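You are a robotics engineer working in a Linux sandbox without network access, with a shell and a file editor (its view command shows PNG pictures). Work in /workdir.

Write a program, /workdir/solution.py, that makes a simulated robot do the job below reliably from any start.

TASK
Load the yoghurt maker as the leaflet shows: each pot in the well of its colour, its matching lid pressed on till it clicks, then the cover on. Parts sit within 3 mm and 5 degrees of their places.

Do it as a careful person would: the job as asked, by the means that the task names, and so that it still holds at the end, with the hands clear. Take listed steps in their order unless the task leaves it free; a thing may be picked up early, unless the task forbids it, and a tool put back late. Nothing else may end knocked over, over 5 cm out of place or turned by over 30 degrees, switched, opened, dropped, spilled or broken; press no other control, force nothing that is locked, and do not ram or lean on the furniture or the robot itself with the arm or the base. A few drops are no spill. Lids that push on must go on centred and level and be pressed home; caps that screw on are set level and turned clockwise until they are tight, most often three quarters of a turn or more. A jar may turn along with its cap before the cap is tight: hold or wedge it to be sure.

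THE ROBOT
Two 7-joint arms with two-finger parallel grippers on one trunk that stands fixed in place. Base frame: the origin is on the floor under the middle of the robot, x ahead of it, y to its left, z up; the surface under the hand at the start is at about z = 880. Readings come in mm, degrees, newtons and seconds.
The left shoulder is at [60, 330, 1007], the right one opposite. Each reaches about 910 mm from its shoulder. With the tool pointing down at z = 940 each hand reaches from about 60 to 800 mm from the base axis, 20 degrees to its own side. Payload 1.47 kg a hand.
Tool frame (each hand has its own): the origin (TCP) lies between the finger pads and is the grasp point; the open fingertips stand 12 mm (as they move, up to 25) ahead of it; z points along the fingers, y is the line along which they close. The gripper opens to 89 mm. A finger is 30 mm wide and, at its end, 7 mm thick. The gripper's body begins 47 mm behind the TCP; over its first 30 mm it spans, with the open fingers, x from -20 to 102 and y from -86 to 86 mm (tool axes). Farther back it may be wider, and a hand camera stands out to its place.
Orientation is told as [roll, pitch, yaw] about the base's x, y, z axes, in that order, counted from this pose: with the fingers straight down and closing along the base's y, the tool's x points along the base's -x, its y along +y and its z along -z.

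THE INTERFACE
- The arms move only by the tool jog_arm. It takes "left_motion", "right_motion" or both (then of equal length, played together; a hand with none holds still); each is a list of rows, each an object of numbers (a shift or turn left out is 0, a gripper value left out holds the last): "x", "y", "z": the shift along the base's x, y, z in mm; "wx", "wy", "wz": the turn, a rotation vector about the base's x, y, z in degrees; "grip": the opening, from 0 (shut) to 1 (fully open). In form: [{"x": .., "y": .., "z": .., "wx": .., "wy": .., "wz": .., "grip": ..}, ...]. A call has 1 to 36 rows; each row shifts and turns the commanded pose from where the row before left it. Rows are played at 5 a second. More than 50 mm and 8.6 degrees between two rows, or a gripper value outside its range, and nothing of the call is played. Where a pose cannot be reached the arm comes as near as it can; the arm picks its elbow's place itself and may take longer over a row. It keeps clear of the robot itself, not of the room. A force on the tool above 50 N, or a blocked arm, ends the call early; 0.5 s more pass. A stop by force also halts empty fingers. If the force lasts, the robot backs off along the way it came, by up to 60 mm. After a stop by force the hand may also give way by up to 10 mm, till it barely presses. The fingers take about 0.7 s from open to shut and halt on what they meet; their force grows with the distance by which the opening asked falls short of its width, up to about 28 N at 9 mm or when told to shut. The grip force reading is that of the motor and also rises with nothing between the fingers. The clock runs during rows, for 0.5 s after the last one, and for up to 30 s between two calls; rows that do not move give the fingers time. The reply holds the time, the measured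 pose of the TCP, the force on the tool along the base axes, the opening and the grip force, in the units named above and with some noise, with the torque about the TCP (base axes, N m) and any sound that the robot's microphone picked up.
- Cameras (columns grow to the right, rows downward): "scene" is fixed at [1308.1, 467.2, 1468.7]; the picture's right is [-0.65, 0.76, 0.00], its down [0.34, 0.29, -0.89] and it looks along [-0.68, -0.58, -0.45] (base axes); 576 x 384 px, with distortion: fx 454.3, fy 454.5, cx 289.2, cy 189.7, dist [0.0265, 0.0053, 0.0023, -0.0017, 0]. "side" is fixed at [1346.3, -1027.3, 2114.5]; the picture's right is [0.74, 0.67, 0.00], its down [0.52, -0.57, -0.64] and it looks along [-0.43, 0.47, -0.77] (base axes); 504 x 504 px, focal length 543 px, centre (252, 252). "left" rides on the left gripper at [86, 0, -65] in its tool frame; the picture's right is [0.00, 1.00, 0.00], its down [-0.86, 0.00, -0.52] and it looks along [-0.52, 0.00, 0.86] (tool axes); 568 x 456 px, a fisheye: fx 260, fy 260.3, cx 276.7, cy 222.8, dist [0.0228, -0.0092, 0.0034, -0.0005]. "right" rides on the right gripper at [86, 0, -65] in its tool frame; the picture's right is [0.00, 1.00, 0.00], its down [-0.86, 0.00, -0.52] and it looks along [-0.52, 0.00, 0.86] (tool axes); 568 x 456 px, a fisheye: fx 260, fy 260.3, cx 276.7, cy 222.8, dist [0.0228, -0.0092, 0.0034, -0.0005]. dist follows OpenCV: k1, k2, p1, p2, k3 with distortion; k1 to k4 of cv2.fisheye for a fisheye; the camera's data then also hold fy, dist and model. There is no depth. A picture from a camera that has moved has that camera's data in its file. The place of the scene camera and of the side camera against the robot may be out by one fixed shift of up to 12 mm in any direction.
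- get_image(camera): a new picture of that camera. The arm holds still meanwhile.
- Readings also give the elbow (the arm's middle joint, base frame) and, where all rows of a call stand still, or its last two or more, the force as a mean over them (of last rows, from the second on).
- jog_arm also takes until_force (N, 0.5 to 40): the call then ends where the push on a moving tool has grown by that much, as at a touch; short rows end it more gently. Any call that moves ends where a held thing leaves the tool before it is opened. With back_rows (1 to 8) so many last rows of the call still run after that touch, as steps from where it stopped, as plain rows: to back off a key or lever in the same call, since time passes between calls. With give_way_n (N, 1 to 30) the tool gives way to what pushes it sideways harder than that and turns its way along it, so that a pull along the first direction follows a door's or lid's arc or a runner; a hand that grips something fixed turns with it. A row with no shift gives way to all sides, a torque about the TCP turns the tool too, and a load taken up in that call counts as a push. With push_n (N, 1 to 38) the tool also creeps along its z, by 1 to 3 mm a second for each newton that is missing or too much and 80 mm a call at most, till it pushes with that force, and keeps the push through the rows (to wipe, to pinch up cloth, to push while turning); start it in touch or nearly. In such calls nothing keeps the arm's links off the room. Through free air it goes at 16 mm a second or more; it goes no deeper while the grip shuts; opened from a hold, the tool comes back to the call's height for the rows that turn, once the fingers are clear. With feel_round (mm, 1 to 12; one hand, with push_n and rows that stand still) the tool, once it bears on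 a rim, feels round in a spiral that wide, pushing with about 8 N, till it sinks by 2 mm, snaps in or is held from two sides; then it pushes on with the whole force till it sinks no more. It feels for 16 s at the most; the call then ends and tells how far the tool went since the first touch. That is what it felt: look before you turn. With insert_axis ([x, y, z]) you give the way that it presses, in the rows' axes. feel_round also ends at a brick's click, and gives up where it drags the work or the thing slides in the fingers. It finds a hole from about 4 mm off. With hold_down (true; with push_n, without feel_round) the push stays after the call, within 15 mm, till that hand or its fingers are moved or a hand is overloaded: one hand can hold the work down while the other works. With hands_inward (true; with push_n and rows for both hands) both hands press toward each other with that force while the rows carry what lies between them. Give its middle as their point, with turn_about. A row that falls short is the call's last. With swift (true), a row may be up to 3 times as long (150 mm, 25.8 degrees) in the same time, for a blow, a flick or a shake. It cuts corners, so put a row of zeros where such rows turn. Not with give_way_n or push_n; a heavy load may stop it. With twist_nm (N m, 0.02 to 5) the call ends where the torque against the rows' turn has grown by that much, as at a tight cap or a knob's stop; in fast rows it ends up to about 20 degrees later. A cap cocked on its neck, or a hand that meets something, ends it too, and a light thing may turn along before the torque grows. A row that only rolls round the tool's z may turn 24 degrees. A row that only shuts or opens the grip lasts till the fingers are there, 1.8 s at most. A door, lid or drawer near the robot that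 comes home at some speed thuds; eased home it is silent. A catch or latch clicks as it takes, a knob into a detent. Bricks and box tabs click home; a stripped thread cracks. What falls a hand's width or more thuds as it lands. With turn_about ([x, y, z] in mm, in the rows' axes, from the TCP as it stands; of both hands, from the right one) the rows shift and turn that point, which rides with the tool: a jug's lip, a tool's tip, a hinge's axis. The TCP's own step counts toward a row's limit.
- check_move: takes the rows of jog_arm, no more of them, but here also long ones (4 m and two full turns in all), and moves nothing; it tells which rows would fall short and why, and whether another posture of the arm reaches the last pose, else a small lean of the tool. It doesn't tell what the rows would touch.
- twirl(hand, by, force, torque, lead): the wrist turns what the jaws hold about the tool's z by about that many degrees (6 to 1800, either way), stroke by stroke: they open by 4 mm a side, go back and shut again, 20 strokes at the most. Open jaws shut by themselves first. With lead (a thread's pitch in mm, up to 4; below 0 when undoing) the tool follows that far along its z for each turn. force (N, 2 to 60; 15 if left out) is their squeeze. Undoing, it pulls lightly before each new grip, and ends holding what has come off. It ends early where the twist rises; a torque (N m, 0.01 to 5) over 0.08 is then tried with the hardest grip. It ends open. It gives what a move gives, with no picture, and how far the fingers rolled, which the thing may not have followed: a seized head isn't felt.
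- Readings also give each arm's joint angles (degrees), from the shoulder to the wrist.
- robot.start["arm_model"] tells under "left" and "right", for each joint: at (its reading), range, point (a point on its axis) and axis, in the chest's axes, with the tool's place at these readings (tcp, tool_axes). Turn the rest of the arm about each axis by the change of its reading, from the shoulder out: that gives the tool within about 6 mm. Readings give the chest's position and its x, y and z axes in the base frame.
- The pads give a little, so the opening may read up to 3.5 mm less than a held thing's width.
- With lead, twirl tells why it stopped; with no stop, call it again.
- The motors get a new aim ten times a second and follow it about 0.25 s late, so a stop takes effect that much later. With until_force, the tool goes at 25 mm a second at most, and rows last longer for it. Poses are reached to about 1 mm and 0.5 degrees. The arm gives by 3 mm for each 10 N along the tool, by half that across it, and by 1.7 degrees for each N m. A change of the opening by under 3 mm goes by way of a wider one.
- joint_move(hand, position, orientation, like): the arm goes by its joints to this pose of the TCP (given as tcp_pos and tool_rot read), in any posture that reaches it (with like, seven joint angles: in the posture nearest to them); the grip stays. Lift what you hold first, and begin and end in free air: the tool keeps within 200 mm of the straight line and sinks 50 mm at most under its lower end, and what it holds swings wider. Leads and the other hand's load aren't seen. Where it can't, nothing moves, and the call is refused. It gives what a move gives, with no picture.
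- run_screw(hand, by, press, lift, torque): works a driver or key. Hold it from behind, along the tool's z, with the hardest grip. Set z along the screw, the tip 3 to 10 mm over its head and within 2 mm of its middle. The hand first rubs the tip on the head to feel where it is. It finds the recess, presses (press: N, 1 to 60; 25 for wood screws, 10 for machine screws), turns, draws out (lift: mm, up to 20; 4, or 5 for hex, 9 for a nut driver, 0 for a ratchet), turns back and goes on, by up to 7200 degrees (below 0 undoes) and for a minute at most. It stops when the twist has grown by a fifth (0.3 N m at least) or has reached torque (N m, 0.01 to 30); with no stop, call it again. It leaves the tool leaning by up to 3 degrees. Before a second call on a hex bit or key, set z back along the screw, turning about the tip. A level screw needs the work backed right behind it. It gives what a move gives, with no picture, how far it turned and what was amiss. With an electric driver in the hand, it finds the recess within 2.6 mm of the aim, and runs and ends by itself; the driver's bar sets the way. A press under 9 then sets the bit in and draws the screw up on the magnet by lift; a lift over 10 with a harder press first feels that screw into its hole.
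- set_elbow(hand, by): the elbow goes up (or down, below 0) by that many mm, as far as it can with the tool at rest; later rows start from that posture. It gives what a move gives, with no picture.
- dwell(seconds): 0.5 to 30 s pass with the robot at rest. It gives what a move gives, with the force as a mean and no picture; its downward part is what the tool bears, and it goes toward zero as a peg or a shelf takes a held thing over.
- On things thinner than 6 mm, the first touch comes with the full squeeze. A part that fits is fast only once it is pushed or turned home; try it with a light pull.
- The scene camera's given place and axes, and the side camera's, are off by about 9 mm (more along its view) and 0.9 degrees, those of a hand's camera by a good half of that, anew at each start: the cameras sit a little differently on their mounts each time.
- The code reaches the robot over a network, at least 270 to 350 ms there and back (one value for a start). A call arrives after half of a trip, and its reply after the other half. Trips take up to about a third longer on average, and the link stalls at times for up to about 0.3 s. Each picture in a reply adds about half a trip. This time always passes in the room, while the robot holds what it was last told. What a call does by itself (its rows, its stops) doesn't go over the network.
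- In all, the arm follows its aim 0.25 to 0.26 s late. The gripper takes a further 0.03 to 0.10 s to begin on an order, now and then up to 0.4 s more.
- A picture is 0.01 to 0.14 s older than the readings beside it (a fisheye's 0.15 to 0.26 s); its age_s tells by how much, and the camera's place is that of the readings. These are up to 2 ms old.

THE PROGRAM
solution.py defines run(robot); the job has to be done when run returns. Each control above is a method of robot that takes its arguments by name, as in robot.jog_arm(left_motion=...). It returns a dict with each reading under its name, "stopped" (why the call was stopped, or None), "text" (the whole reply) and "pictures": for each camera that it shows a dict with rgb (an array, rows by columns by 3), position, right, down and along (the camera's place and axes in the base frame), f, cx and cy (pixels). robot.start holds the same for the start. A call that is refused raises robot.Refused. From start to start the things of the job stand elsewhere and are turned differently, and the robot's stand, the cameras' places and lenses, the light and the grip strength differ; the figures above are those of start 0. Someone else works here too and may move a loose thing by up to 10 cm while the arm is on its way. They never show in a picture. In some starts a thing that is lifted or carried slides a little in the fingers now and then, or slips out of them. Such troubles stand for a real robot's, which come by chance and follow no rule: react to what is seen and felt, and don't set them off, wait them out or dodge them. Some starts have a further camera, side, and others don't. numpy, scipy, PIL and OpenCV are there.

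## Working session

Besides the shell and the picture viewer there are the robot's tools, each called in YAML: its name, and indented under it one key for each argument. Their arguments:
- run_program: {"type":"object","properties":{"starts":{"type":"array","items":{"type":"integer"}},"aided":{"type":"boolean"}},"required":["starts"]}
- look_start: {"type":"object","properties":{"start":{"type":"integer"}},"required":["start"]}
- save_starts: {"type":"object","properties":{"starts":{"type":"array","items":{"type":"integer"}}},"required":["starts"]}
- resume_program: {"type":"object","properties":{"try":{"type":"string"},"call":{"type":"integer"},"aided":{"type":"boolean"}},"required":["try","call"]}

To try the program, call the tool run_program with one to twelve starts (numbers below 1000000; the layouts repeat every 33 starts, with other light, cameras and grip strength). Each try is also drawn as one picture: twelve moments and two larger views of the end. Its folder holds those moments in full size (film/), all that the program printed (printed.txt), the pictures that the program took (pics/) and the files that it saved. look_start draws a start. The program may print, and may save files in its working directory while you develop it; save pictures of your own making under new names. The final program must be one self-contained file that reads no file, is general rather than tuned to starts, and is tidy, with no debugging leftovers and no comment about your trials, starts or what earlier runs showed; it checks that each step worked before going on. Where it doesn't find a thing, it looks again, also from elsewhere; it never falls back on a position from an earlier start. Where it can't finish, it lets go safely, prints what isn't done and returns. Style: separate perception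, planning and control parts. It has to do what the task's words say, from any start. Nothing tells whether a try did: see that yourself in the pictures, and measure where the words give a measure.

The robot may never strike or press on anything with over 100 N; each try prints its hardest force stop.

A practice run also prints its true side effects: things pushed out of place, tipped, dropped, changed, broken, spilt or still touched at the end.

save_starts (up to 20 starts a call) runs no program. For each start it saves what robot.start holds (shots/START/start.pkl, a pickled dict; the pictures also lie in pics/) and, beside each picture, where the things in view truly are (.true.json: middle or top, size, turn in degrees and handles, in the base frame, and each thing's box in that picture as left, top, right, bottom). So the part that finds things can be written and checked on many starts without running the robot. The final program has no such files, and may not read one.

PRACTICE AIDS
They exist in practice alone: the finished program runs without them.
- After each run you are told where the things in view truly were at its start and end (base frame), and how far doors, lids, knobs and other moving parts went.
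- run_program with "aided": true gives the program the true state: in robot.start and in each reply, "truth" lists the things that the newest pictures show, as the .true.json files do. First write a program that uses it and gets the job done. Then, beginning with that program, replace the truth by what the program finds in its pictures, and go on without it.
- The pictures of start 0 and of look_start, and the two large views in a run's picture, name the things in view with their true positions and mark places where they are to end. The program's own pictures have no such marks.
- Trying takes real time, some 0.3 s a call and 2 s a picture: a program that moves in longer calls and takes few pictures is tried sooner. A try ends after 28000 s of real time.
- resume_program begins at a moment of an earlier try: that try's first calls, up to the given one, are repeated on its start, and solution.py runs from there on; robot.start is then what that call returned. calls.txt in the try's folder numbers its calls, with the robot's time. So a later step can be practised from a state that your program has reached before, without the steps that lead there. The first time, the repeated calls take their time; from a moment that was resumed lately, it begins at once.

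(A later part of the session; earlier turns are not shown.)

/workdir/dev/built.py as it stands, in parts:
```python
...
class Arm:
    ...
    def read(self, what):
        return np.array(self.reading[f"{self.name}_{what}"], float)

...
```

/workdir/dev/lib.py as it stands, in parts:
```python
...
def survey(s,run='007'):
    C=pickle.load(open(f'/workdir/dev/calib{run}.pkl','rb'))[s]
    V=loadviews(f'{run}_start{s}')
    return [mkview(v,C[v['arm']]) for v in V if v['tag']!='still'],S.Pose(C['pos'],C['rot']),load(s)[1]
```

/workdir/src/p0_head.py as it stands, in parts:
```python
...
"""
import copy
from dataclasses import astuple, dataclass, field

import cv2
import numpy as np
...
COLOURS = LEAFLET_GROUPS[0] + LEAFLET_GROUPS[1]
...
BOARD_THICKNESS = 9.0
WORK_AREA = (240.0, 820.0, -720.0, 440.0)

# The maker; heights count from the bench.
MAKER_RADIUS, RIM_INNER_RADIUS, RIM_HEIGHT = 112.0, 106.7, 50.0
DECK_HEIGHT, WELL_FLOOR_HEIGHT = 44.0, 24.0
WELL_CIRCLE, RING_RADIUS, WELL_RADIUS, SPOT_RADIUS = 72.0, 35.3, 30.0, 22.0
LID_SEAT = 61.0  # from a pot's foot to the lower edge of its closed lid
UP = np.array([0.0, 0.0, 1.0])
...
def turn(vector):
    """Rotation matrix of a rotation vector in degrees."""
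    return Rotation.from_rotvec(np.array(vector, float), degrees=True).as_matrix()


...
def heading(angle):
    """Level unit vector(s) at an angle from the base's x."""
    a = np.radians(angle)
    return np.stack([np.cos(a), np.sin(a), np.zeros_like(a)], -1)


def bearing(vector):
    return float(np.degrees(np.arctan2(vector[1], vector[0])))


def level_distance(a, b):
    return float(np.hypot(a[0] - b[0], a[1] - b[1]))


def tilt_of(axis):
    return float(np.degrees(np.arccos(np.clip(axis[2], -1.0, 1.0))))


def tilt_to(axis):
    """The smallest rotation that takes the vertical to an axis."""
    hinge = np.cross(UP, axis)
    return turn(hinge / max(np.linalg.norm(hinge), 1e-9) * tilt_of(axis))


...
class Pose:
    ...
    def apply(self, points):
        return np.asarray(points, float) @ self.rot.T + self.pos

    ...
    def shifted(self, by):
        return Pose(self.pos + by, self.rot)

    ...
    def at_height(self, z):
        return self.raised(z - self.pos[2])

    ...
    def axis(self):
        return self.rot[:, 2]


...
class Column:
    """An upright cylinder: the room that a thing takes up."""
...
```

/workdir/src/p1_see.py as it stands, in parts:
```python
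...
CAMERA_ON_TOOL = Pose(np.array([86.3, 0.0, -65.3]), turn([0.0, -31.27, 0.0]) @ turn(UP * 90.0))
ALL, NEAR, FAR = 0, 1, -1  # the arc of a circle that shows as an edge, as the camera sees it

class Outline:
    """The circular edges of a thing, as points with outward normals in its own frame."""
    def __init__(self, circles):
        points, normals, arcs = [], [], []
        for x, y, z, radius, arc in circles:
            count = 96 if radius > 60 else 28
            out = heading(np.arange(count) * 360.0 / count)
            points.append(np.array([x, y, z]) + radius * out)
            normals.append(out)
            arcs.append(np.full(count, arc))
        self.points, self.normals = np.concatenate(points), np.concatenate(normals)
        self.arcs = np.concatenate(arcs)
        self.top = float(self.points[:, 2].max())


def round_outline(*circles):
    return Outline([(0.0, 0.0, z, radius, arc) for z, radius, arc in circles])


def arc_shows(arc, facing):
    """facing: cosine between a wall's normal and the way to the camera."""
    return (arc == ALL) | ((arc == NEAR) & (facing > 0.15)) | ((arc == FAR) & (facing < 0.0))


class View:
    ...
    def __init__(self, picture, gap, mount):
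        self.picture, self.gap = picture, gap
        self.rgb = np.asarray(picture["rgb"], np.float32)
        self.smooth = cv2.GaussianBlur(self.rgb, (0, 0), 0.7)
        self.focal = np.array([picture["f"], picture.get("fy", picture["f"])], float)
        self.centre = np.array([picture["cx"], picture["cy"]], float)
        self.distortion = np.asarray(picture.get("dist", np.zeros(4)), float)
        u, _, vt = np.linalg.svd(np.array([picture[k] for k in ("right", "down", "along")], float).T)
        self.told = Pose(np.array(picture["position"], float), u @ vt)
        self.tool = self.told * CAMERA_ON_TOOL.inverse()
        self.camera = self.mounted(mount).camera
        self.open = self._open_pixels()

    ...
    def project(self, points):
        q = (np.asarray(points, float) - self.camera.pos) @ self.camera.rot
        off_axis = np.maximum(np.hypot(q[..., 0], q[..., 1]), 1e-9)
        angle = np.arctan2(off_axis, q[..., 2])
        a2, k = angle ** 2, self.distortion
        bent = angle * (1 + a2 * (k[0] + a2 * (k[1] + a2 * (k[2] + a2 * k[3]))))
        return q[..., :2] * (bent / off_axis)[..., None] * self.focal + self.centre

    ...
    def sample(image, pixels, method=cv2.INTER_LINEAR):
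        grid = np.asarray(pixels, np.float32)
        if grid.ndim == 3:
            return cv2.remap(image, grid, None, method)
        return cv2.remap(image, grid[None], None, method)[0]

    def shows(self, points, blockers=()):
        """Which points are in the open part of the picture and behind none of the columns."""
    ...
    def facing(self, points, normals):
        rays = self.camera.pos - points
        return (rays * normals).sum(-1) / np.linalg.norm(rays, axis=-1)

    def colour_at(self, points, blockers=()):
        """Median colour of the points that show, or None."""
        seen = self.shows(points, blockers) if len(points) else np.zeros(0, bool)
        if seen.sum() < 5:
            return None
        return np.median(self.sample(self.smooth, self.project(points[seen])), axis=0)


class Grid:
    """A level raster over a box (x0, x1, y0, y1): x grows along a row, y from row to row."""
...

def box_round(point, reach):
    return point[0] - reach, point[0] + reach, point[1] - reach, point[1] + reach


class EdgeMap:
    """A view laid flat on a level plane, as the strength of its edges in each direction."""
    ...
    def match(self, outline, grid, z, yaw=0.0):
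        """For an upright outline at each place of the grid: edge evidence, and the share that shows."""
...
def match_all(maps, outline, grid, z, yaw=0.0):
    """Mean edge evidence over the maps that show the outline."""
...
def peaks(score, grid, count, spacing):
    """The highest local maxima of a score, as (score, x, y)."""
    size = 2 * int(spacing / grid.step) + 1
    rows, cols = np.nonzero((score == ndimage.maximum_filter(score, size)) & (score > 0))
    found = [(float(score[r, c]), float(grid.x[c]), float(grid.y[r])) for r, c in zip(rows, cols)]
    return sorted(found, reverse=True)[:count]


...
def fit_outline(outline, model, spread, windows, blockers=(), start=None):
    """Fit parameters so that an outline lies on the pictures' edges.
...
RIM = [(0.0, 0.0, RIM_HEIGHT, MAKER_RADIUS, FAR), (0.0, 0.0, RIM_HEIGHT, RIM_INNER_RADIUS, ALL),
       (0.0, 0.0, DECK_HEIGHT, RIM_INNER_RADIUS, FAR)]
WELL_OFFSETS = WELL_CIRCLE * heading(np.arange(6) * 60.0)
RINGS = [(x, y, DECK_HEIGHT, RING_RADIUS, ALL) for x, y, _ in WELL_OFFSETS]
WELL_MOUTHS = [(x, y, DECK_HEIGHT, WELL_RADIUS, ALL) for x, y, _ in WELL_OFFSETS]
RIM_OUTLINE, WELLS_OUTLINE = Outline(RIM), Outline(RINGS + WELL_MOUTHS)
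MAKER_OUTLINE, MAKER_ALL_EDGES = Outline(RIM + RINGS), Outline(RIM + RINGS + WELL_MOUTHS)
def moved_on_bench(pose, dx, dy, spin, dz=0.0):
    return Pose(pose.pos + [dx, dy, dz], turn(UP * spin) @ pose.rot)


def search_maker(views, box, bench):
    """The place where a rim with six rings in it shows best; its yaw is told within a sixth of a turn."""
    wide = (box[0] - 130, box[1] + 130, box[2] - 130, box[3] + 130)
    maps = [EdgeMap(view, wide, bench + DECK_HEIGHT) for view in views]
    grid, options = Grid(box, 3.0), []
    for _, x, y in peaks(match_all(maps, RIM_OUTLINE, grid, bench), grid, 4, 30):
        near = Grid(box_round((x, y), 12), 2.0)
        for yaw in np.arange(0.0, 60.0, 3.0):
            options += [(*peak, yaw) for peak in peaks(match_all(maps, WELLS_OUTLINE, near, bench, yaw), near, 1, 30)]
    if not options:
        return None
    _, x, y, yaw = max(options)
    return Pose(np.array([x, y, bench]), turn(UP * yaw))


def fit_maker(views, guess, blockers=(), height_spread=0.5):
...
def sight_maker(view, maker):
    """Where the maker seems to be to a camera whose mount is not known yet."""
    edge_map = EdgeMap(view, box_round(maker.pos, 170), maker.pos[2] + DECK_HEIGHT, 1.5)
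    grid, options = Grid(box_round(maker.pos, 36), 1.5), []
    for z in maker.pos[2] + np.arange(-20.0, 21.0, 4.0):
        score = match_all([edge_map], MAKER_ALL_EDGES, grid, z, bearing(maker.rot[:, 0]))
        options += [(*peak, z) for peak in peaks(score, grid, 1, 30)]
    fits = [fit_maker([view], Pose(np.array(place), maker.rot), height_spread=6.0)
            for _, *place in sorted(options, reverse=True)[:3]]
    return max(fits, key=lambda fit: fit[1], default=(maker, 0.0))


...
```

View /workdir/v/a.png

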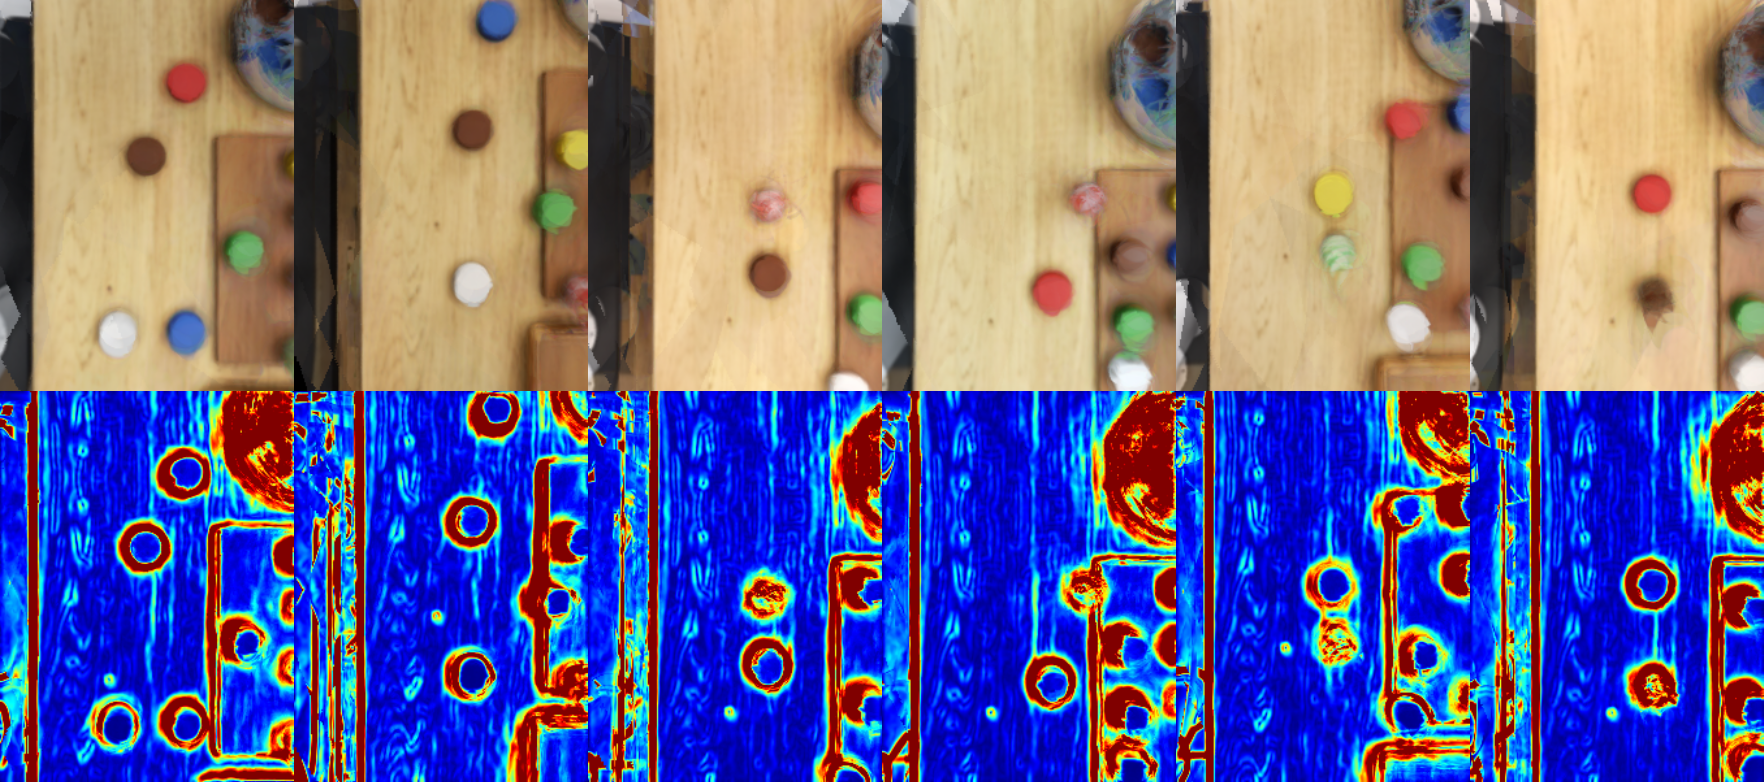

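```bash
cd /workdir; python3 - <<'E'
p=open('src/p1_see.py').read()
p=p.replace("count = 96 if radius > 60 else 28","count = 96 if radius > 60 else 40")
p=p.replace('''        self.top = float(self.points[:, 2].max())

''','''        self.top = float(self.points[:, 2].max())

    def thinned(self, count):
        outline, every = copy.copy(self), max(len(self.points) // count, 1)
        outline.points, outline.normals, outline.arcs = self.points[::every], self.normals[::every], self.arcs[::every]
        return outline

''',1)
p=p.replace("RIM_OUTLINE, WELLS_OUTLINE = Outline(RIM), Outline(RINGS + WELL_MOUTHS)","RIM_OUTLINE, WELLS_OUTLINE = Outline(RIM).thinned(140), Outline(RINGS + WELL_MOUTHS).thinned(160)")
p=p.replace("match_all([edge_map], MAKER_ALL_EDGES, grid,","match_all([edge_map], MAKER_ALL_EDGES.thinned(250), grid,")
p=p.replace('''def box_round(point, reach):
    return point[0] - reach, point[0] + reach, point[1] - reach, point[1] + reach
''','''def widened(box, by):
    return box[0] - by, box[1] + by, box[2] - by, box[3] + by


def box_round(point, reach):
    return widened((point[0], point[0], point[1], point[1]), reach)
''').replace('''    wide = (box[0] - 130, box[1] + 130, box[2] - 130, box[3] + 130)
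    maps = [EdgeMap(view, wide, bench + DECK_HEIGHT) for view in views]''','''    maps = [EdgeMap(view, widened(box, 130), bench + DECK_HEIGHT) for view in views]''')
p=p.replace('''        self.picture, self.gap = picture, gap
''','''        self.picture, self.gap = picture, gap
''')
open('src/p1_see.py','w').write(p)
E
cat > src/p2_things.py <<'E'


# ---- colours

HUES = {"red": (0.0, 8.0), "brown": (19.0, 7.0), "yellow": (50.0, 9.0), "green": (115.0, 25.0), "blue": (222.0, 25.0)}


def colour_mismatch(rgb, colour):
    """How unlike a named colour an RGB value is; up to about 2 for a match."""
    if not colour:
        return 0.0
    if rgb is None:
        return 2.5
    hue, saturation, value = colorsys.rgb_to_hsv(*rgb)
    if colour == "white":
        return saturation / 0.1 + max(90.0 - value, 0.0) / 15.0
    centre, width = HUES[colour]
    off_hue = abs((hue * 360.0 - centre + 180.0) % 360.0 - 180.0)
    return off_hue / width + max(0.28 - saturation, 0.0) / 0.05 + max(40.0 - value, 0.0) / 6.0


def median_colour(colours):
    colours = [colour for colour in colours if colour is not None]
    return np.median(colours, axis=0) if colours else None


def well_colours(views, maker):
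    """Each colour's well, as an offset in the maker's frame; None if the rings do not tell."""
    ring = (RING_RADIUS + WELL_RADIUS) / 2 * heading(np.arange(0.0, 360.0, 10.0)) + UP * DECK_HEIGHT
    seen = [median_colour(view.colour_at(maker.apply(ring + well)) for view in views) for well in WELL_OFFSETS]
    mismatch = np.array([[colour_mismatch(rgb, colour) for rgb in seen] for colour in COLOURS])
    rows, cols = linear_sum_assignment(mismatch)
    if mismatch[rows, cols].max() > WORST_COLOUR:
        return None
    return {COLOURS[row]: WELL_OFFSETS[col] for row, col in zip(rows, cols)}


# ---- pots, lids and the cover

@dataclass(frozen=True, eq=False)
class Kind:
    """A sort of part. Heights count from its foot."""
    name: str
    bulk: tuple        # (radius, height) of the cylinders that it fills, the widest first, the tallest last
    grip_width: float
    tip_height: float  # where the fingertips end when it is gripped
    seat: float        # the foot's height over the bench when it is in place
    outline: Outline
    paint: Outline     # where its colour shows

    @property
    def radius(self):
        return self.bulk[0][0]

    @property
    def height(self):
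        return self.bulk[-1][1]


POT = Kind("pot", ((28.2, 72.0),), 56.0, 34.0, WELL_FLOOR_HEIGHT,
           round_outline((67.0, 22.5, ALL), (52.0, 28.2, NEAR), (30.0, 28.2, NEAR)),
           round_outline(*[(z, 28.2, NEAR) for z in (35.0, 39.0, 43.0, 47.0)]))
LID = Kind("lid", ((29.1, 16.3),), 58.0, 3.0, WELL_FLOOR_HEIGHT + LID_SEAT,
           round_outline((16.3, 27.5, ALL), (0.0, 29.1, NEAR)),
           round_outline((16.3, 20.0, ALL), (5.0, 29.1, NEAR), (10.0, 29.1, NEAR)))
COVER = Kind("cover", ((105.5, 70.5), (17.0, 94.4)), 34.0, 74.0, DECK_HEIGHT,
             round_outline((67.0, 105.5, FAR), (0.0, 105.5, NEAR), (0.0, 102.3, FAR),
                           (94.4, 15.0, ALL), (70.5, 15.8, NEAR)),
             round_outline((94.4, 8.0, ALL)))


def tipped(pose, dx, dy, dz, about_x, about_y, pivot):
    """A pose shifted, and tipped about a point at some height on its axis."""
    rot = tilt_to(turn([about_x, about_y, 0.0]) @ pose.axis)
    return Pose(pose.pos + [dx, dy, dz] + pivot * (pose.axis - rot[:, 2]), rot)


def fit_part(kind, views, guess, blockers=(), height_spread=4.0, tilt_spread=5.0, windows=(5, 3, 2, 1.5)):
    def model(v):
        pose = tipped(guess, *v, 0.7 * kind.height)
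        return [(view, pose) for view in views]
    spread = (6.0, 6.0, height_spread, tilt_spread, tilt_spread)
    values, quality = fit_outline(kind.outline, model, spread, windows, blockers)
    return model(values)[0][1], quality


def best_fit(kind, views, guesses, blockers=(), **spreads):
    """The best of the fits from several guesses; the first guess is the likeliest."""
    best = fit_part(kind, views, guesses[0], blockers, **spreads)
    for guess in guesses[1:]:
        if best[1] > 0.85:
            break
        fit = fit_part(kind, views, guess, blockers, **spreads)
        if fit[1] > best[1] + 0.06:
            best = fit
    return best


def search_parts(kind, views, box, bench, count):
    """The places where an outline shows best, standing on the bench or on the board."""
    maps = [EdgeMap(view, widened(box, kind.radius + 50), bench + 0.7 * kind.height) for view in views]
    grid, levels = Grid(box, 3.0), (bench, bench + BOARD_THICKNESS)
    scores = np.array([match_all(maps, kind.outline.thinned(60), grid, z) for z in levels])
    found = []
    for score, x, y in peaks(scores.max(0), grid, count, 20):
        level = scores[:, np.searchsorted(grid.y, y), np.searchsorted(grid.x, x)].argmax()
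        found.append((score, Pose(np.array([x, y, levels[level]]))))
    return found


def colour_of(kind, views, pose, blockers=()):
    points, normals = pose.apply(kind.paint.points), kind.paint.normals @ pose.rot.T
    return median_colour(view.colour_at(points[arc_shows(kind.paint.arcs, view.facing(points, normals) - 0.15)], blockers)
                         for view in views)


def bare_bench(views, bench):
    """Points of the hand-over area, and how far the plain bench reaches round each."""
    grid = Grid(widened(HANDOVER_AREA, 80), 2.0)
    points, slopes = grid.points(bench), []
    for view in views:
        flat = np.log(cv2.GaussianBlur(view.sample(view.smooth, view.project(points)), (0, 0), 1.5) + 20)
        slope = np.sqrt(sum(cv2.Sobel(flat, cv2.CV_32F, *order, scale=1 / 8) ** 2 for order in ((1, 0), (0, 1))).sum(-1))
        slopes.append(np.ma.masked_array(slope, ~view.shows(points)))
    patches, _ = ndimage.label(np.ma.median(np.ma.stack(slopes), axis=0).filled(1.0) < 0.075)
    bare = patches == np.bincount(patches[patches > 0], minlength=2)[1:].argmax() + 1
    inner = np.s_[40:-40:5, 40:-40:5]
    return points[inner].reshape(-1, 3), grid.step * ndimage.distance_transform_edt(bare)[inner].ravel()


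@dataclass(eq=False)
class Part:
    kind: Kind
    colour: str = ""
    pose: Pose = None
    placed: bool = False

    def __str__(self):
        return f"{self.colour} {self.kind.name}".strip()

    def columns(self):
        sway = np.sin(np.radians(tilt_of(self.pose.axis)))
        return [Column(*self.pose.apply(UP * height / 2)[:2], radius + sway * height / 2,
                       self.pose.pos[2], self.pose.pos[2] + height + sway * radius)
                for radius, height in self.kind.bulk]


class Scene:
    """What is known of the maker and the parts."""

    def __init__(self, maker, wells):
        self.maker, self.wells = maker, wells
        self.parts = [Part(kind, colour) for kind in (POT, LID) for colour in COLOURS] + [Part(COVER)]
        self.spots = self.bare_reach = None

    @property
    def bench(self):
        return float(self.maker.pos[2])

    def goal(self, part):
        return Pose(self.maker.apply(self.wells.get(part.colour, 0.0) + UP * part.kind.seat))

    def part_columns(self, without=()):
        return [column for part in self.parts if part.pose and part not in without for column in part.columns()]

    def columns(self, without=()):
        maker = Column(*self.maker.pos[:2], MAKER_RADIUS + 2.0, self.bench, self.bench + RIM_HEIGHT)
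        return [maker] + self.part_columns(without)

    def missing(self):
        return [part for part in self.parts if part.pose is None]

    def set_maker(self, maker):
        self.maker = maker
        for part in self.parts:
            if part.placed:
                part.pose = self.goal(part)

    def track_maker(self, views, without=()):
        """Refit the maker near its last place; False if it does not show there."""
        maker, quality = fit_maker(views, self.maker, self.part_columns(without))
        if quality > FAIR_FIT:
            self.set_maker(maker.at_height(self.bench))
        return quality > FAIR_FIT

    def find_maker(self, views):
        """Track the maker, or else search for it and take the turn nearest to its last one."""
        if self.track_maker(views):
            return True
        found = search_maker(views, box_round(self.maker.pos, 150), self.bench)
        if found is None:
            return False
        spin = (bearing(found.rot[:, 0]) - bearing(self.maker.rot[:, 0]) + 30.0) % 60.0 - 30.0
        self.set_maker(moved_on_bench(self.maker, *(found.pos - self.maker.pos)[:2], spin))
        return self.track_maker(views)

    def find_parts(self, views):
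        """Find all parts that are not in place yet, the pots first because they hide lids."""
        loose = [part for part in self.parts if not part.placed]
        for part in loose:
            part.pose = None
        for kind in (POT, LID, COVER):
            wanted = [part for part in loose if part.kind is kind]
            if wanted:
                self._assign(wanted, self._candidates(kind, views, len(wanted)))
        self.spots, self.bare_reach = bare_bench(views, self.bench)

    def _candidates(self, kind, views, wanted):
        columns, found = self.columns(), []
        for score, guess in search_parts(kind, views, WORK_AREA, self.bench, wanted + 12):
            free = all(level_distance(guess.pos, (c.x, c.y)) > 0.75 * (c.radius + kind.radius) for c in columns)
            if free and score > 0.22 and len(found) < wanted + 3:
                pose, quality = fit_part(kind, views, guess, columns)
                if quality > FAIR_FIT:
                    found.append((score * quality, pose, colour_of(kind, views, pose, columns)))
        return found

    @staticmethod
    def _assign(parts, candidates):
        cost = np.zeros((len(parts), len(candidates)))
        for row, part in enumerate(parts):
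            for col, (evidence, _, rgb) in enumerate(candidates):
                cost[row, col] = min(colour_mismatch(rgb, part.colour) - WORST_COLOUR, 0.0) * evidence
        for row, col in zip(*linear_sum_assignment(cost)):
            if cost[row, col] < 0.0:
                parts[row].pose = candidates[col][1]

    def sight(self, part, views, expected, **spreads):
        """The part's pose, if it shows near where it is expected."""
        blockers = self.columns(without=[part] + self.under(part))
        guesses = [expected] + [expected.shifted(5.0 * way) for way in heading(np.arange(0.0, 360.0, 60.0))]
        pose, quality = best_fit(part.kind, views, guesses, blockers, **spreads)
        mismatch = colour_mismatch(colour_of(part.kind, views, pose, blockers), part.colour)
        return pose if quality > FAIR_FIT and mismatch < WORST_COLOUR else None

    def under(self, part):
        """The parts that this one comes to sit on or round."""
        if part.kind is COVER:
            return [other for other in self.parts if other.placed]
        return [other for other in self.parts if other.placed and other.colour == part.colour]


def sight_in_hand(kind, view, expected):
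    """A held part's pose, allowing for a slide or a swing between the pads."""
    ahead, hinge, _ = view.tool.rot.T
    slips = sorted(product((0, 3, -3, 6, 9, 12, 16), (0, 3, -3), (0, 8, -8, 16, -16)),
                   key=lambda slip: abs(slip[0]) + abs(slip[1]) + abs(slip[2]) / 2)
    guesses = [tipped(expected, *(ahead * aside - UP * down), *(hinge * swing)[:2], kind.tip_height + 8.0)
               for down, aside, swing in slips]
    pose, quality = best_fit(kind, [view], guesses, tilt_spread=1.5, windows=(7, 4, 2, 1.5))
    return pose if quality > FAIR_FIT else None
E
python3 - <<'E'
p=open('/workdir/src/p0_head.py').read()
p=p.replace("import copy\n","import colorsys\nimport copy\n").replace("from dataclasses import astuple, dataclass, field\n","from dataclasses import astuple, dataclass, field\nfrom itertools import product\n")
p=p.replace("WORK_AREA = (240.0, 820.0, -720.0, 440.0)\n","WORK_AREA = (220.0, 860.0, -720.0, 440.0)      # x from, x to, y from, y to\nHANDOVER_AREA = (300.0, 460.0, -170.0, 170.0)  # both hands reach here with the fingers straight down\n")
p=p.replace("WELL_CIRCLE, RING_RADIUS, WELL_RADIUS, SPOT_RADIUS = 72.0, 35.3, 30.0, 22.0","WELL_CIRCLE, RING_RADIUS, WELL_RADIUS = 72.0, 35.3, 30.0")
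open('/workdir/src/p0_head.py','w').write(p)
p=open('/workdir/src/p1_see.py').read()
p=p.replace("ALL, NEAR, FAR = 0","FAIR_FIT = 0.45     # the least share of an outline that must lie on edges\nWORST_COLOUR = 3.5  # the most by which a colour may mismatch\nALL, NEAR, FAR = 0",1)
open('/workdir/src/p1_see.py','w').write(p)
E
cat > dev/t10.py <<'E'
import sys,time; sys.path.insert(0,'dev')
from lib import *
FL=dict(yellow='lemon',red='strawberry',white='plain',brown='chocolate',blue='blueberry',green='pistachio')
def tname(p): return 'yoghurt maker cover' if p.kind is S.COVER else FL[p.colour]+' yoghurt pot' if p.kind is S.POT else p.colour+' pot lid'
if __name__=='__main__':
  for s in map(int,sys.argv[1:]):
    views,mk,T=survey(s); t0=time.time()
    W=S.well_colours(views,mk); print(s,{c:round(S.bearing(mk.rot@w)-T['yoghurt maker']['yaw'])%360 for c,w in W.items()})
    sc=S.Scene(mk,W); sc.find_parts(views)
    for p in sc.parts:
        if p.pose is None: print('  MISSING',p); continue
        t=T[tname(p)]; print('  ',str(p).ljust(11),(p.pose.apply([0,0,p.kind.height/2])-t['centre']).round(1),round(S.tilt_of(p.pose.axis),1),t['tilt'],round(S.colour_mismatch(S.colour_of(p.kind,views,p.pose,sc.columns([p])),p.colour),1),end='' if p.colour in('yellow','white','blue') else '\n')
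    print(time.time()-t0, sc.bare_reach.max(), (sc.bare_reach>55).mean())
E
python3 dev/t10.py 1 3 10 > /tmp/a.txt & python3 dev/t10.py 12 19 27 > /tmp/b.txt; wait; cat /tmp/a.txt /tmp/b.txt
```

```text
1 {'yellow': 120, 'red': 60, 'white': 0, 'brown': 300, 'blue': 240, 'green': 180}
   yellow pot  [-0.5  0.4  1.2] 0.7 0 0.9   red pot     [-0.4  0.2  0.6] 0.8 0 0.3
   white pot   [-0.8  0.6  0.7] 1.0 0 0.6   brown pot   [-0.7  0.6  0.1] 1.4 0 0.1
   blue pot    [-0.7  0.5  0.9] 0.6 0 0.0   green pot   [0.1 0.4 0.9] 0.5 0 0.2
   yellow lid  [-0.4  0.1  0.9] 1.5 0 0.1   red lid     [0.1 0.8 1.2] 2.0 0 0.2
   white lid   [0.1 1.3 0.5] 2.2 0 0.1   brown lid   [-0.4  0.9  1.4] 1.0 0 0.2
   blue lid    [-0.4  1.   0.9] 1.2 0 0.1   green lid   [ 0.2 -0.1  0.3] 1.0 0 0.1
   cover       [ 0.1 -1.4  0.2] 0.3 0 0.0
37.93685293197632 108.40664186294121 0.23025210084033612
3 {'yellow': 120, 'red': 60, 'white': 0, 'brown': 300, 'blue': 240, 'green': 180}
   yellow pot  [0.2 0.2 2.1] 2.3 0 0.3   red pot     [-0.4  2.   1.7] 0.6 0 0.5
   white pot   [-0.8  1.7  2.1] 0.1 0 1.7   brown pot   [-1.4  1.7  2. ] 0.7 0 0.2
   blue pot    [-0.5  1.4  2. ] 0.2 0 0.2   green pot   [-1.   1.8  2. ] 1.1 0 0.8
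   yellow lid  [-0.2  1.7  1.7] 2.3 0 0.2   red lid     [-0.1  1.3  1.4] 0.7 0 0.4
   white lid   [ 1.   2.1 -0.8] 4.5 0 0.5   brown lid   [0.8 1.8 0.7] 0.4 0 0.1
   blue lid    [-0.5  2.   1.4] 0.8 0 0.1   green lid   [0.8 1.3 0.7] 0.6 0 0.2
   cover       [0.7 0.8 0.9] 0.4 0 0.0
46.26691007614136 74.0 0.11764705882352941
10 {'yellow': 121, 'red': 61, 'white': 1, 'brown': 301, 'blue': 241, 'green': 181}
   yellow pot  [-0.4  0.7  1.5] 0.8 0 0.1   red pot     [-0.6 -0.6  1.4] 1.0 0 0.3
   white pot   [-1.3  1.1  1.5] 0.6 0 1.3   brown pot   [-1.8  0.3  1.5] 1.3 0 0.2
   blue pot    [-0.4  0.4  1.2] 0.2 0 0.6   green pot   [-1.9  0.3  1.9] 0.6 0 0.9
   yellow lid  [0.1 0.3 0.6] 1.5 0 0.3   red lid     [-0.4 -0.2  1. ] 0.6 0 0.2
   white lid   [ 2.5 -0.3 -4.3] 18.7 15 0.8   brown lid   [-0.5 -0.9  1.9] 0.3 0 0.2
   blue lid    [-0.5 -0.2  1.4] 0.8 0 0.0   green lid   [-0.8 -0.3  1.5] 1.0 0 0.4
   cover       [ 0.8 -1.6  0.4] 0.4 0 0.0
39.15024662017822 134.0 0.3949579831932773
12 {'yellow': 120, 'red': 60, 'white': 0, 'brown': 300, 'blue': 240, 'green': 180}
   yellow pot  [ 0.2 -0.2  2.3] 1.9 0 0.7   red pot     [-0.3  0.4  1.3] 13.9 14 0.2
   white pot   [-1.1  0.1  2. ] 0.3 0 0.1   brown pot   [-1.4 -0.2  3.2] 0.2 0 0.4
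   blue pot    [-0.4 -0.   1.7] 1.0 0 0.1   green pot   [-1.4 -0.   3.5] 0.8 0 0.2
   yellow lid  [0.3 0.4 1. ] 2.5 0 0.5   red lid     [-0.5  0.5  1.8] 0.6 0 0.2
   white lid   [0.3 0.  1.9] 3.3 0 0.2   brown lid   [-0.9  0.1  1.8] 1.6 0 0.4
   blue lid    [-0.5  0.1  2.1] 0.5 0 0.2   green lid   [-0.4  0.3  1.7] 0.7 0 0.3
   cover       [ 0.7 -1.6  1.1] 0.3 0 0.0
41.39512038230896 177.13271860387624 0.4907563025210084
19 {'yellow': 120, 'red': 60, 'white': 0, 'brown': 300, 'blue': 240, 'green': 180}
   yellow pot  [-1.   1.2  0.8] 1.1 0 0.2   red pot     [-0.1  0.7  0.8] 0.2 0 0.3
   white pot   [-0.7  0.9  0.5] 0.8 0 0.9   brown pot   [-0.8  1.3  0.6] 1.1 0 0.4
   blue pot    [-0.2  1.1  0.6] 0.2 0 0.0   green pot   [-0.   0.7  0.6] 0.4 0 0.2
   yellow lid  [0.4 0.9 0.8] 2.5 0 0.4   red lid     [-0.   0.8  0.6] 1.4 0 0.2
   white lid   [-0.6  0.4  1.6] 4.4 3 0.3   brown lid   [-0.6  0.7  0.5] 1.7 0 0.0
   blue lid    [-0.1  0.8  0.7] 0.2 0 0.1   green lid   [-0.2  0.7  1.1] 0.8 0 0.3
   cover       [ 0.4 -0.8 -0.7] 0.4 0 0.0
44.83296751976013 155.04837954651444 0.20504201680672268
27 {'yellow': 120, 'red': 60, 'white': 0, 'brown': 300, 'blue': 240, 'green': 180}
   yellow pot  [-0.   0.7  1.8] 0.7 0 0.8   red pot     [-0.7 -0.1  1.9] 0.5 0 0.6
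   white pot   [-1.1  0.3  1.4] 0.4 0 0.8   brown pot   [0.  0.5 1.5] 0.3 0 0.1
   blue pot    [-1.5  0.6  2.1] 0.3 0 0.5   green pot   [ 0.2 -0.   1.3] 0.9 0 0.4
   yellow lid  [-0.4  0.6  1.4] 1.6 0 0.2   red lid     [-0.9  0.1  2.2] 0.7 0 0.3
   white lid   [0.6 0.4 1. ] 3.2 0 0.6   brown lid   [-1.6  0.4  2.1] 2.7 0 0.2
   blue lid    [-0.8  0.4  2. ] 0.5 0 0.0   green lid   [-0.5  0.7  1.3] 0.4 0 0.1
   cover       [-0.1 -0.2  1.3] 0.4 0 0.0
44.30187177658081 124.0 0.3411764705882353
```

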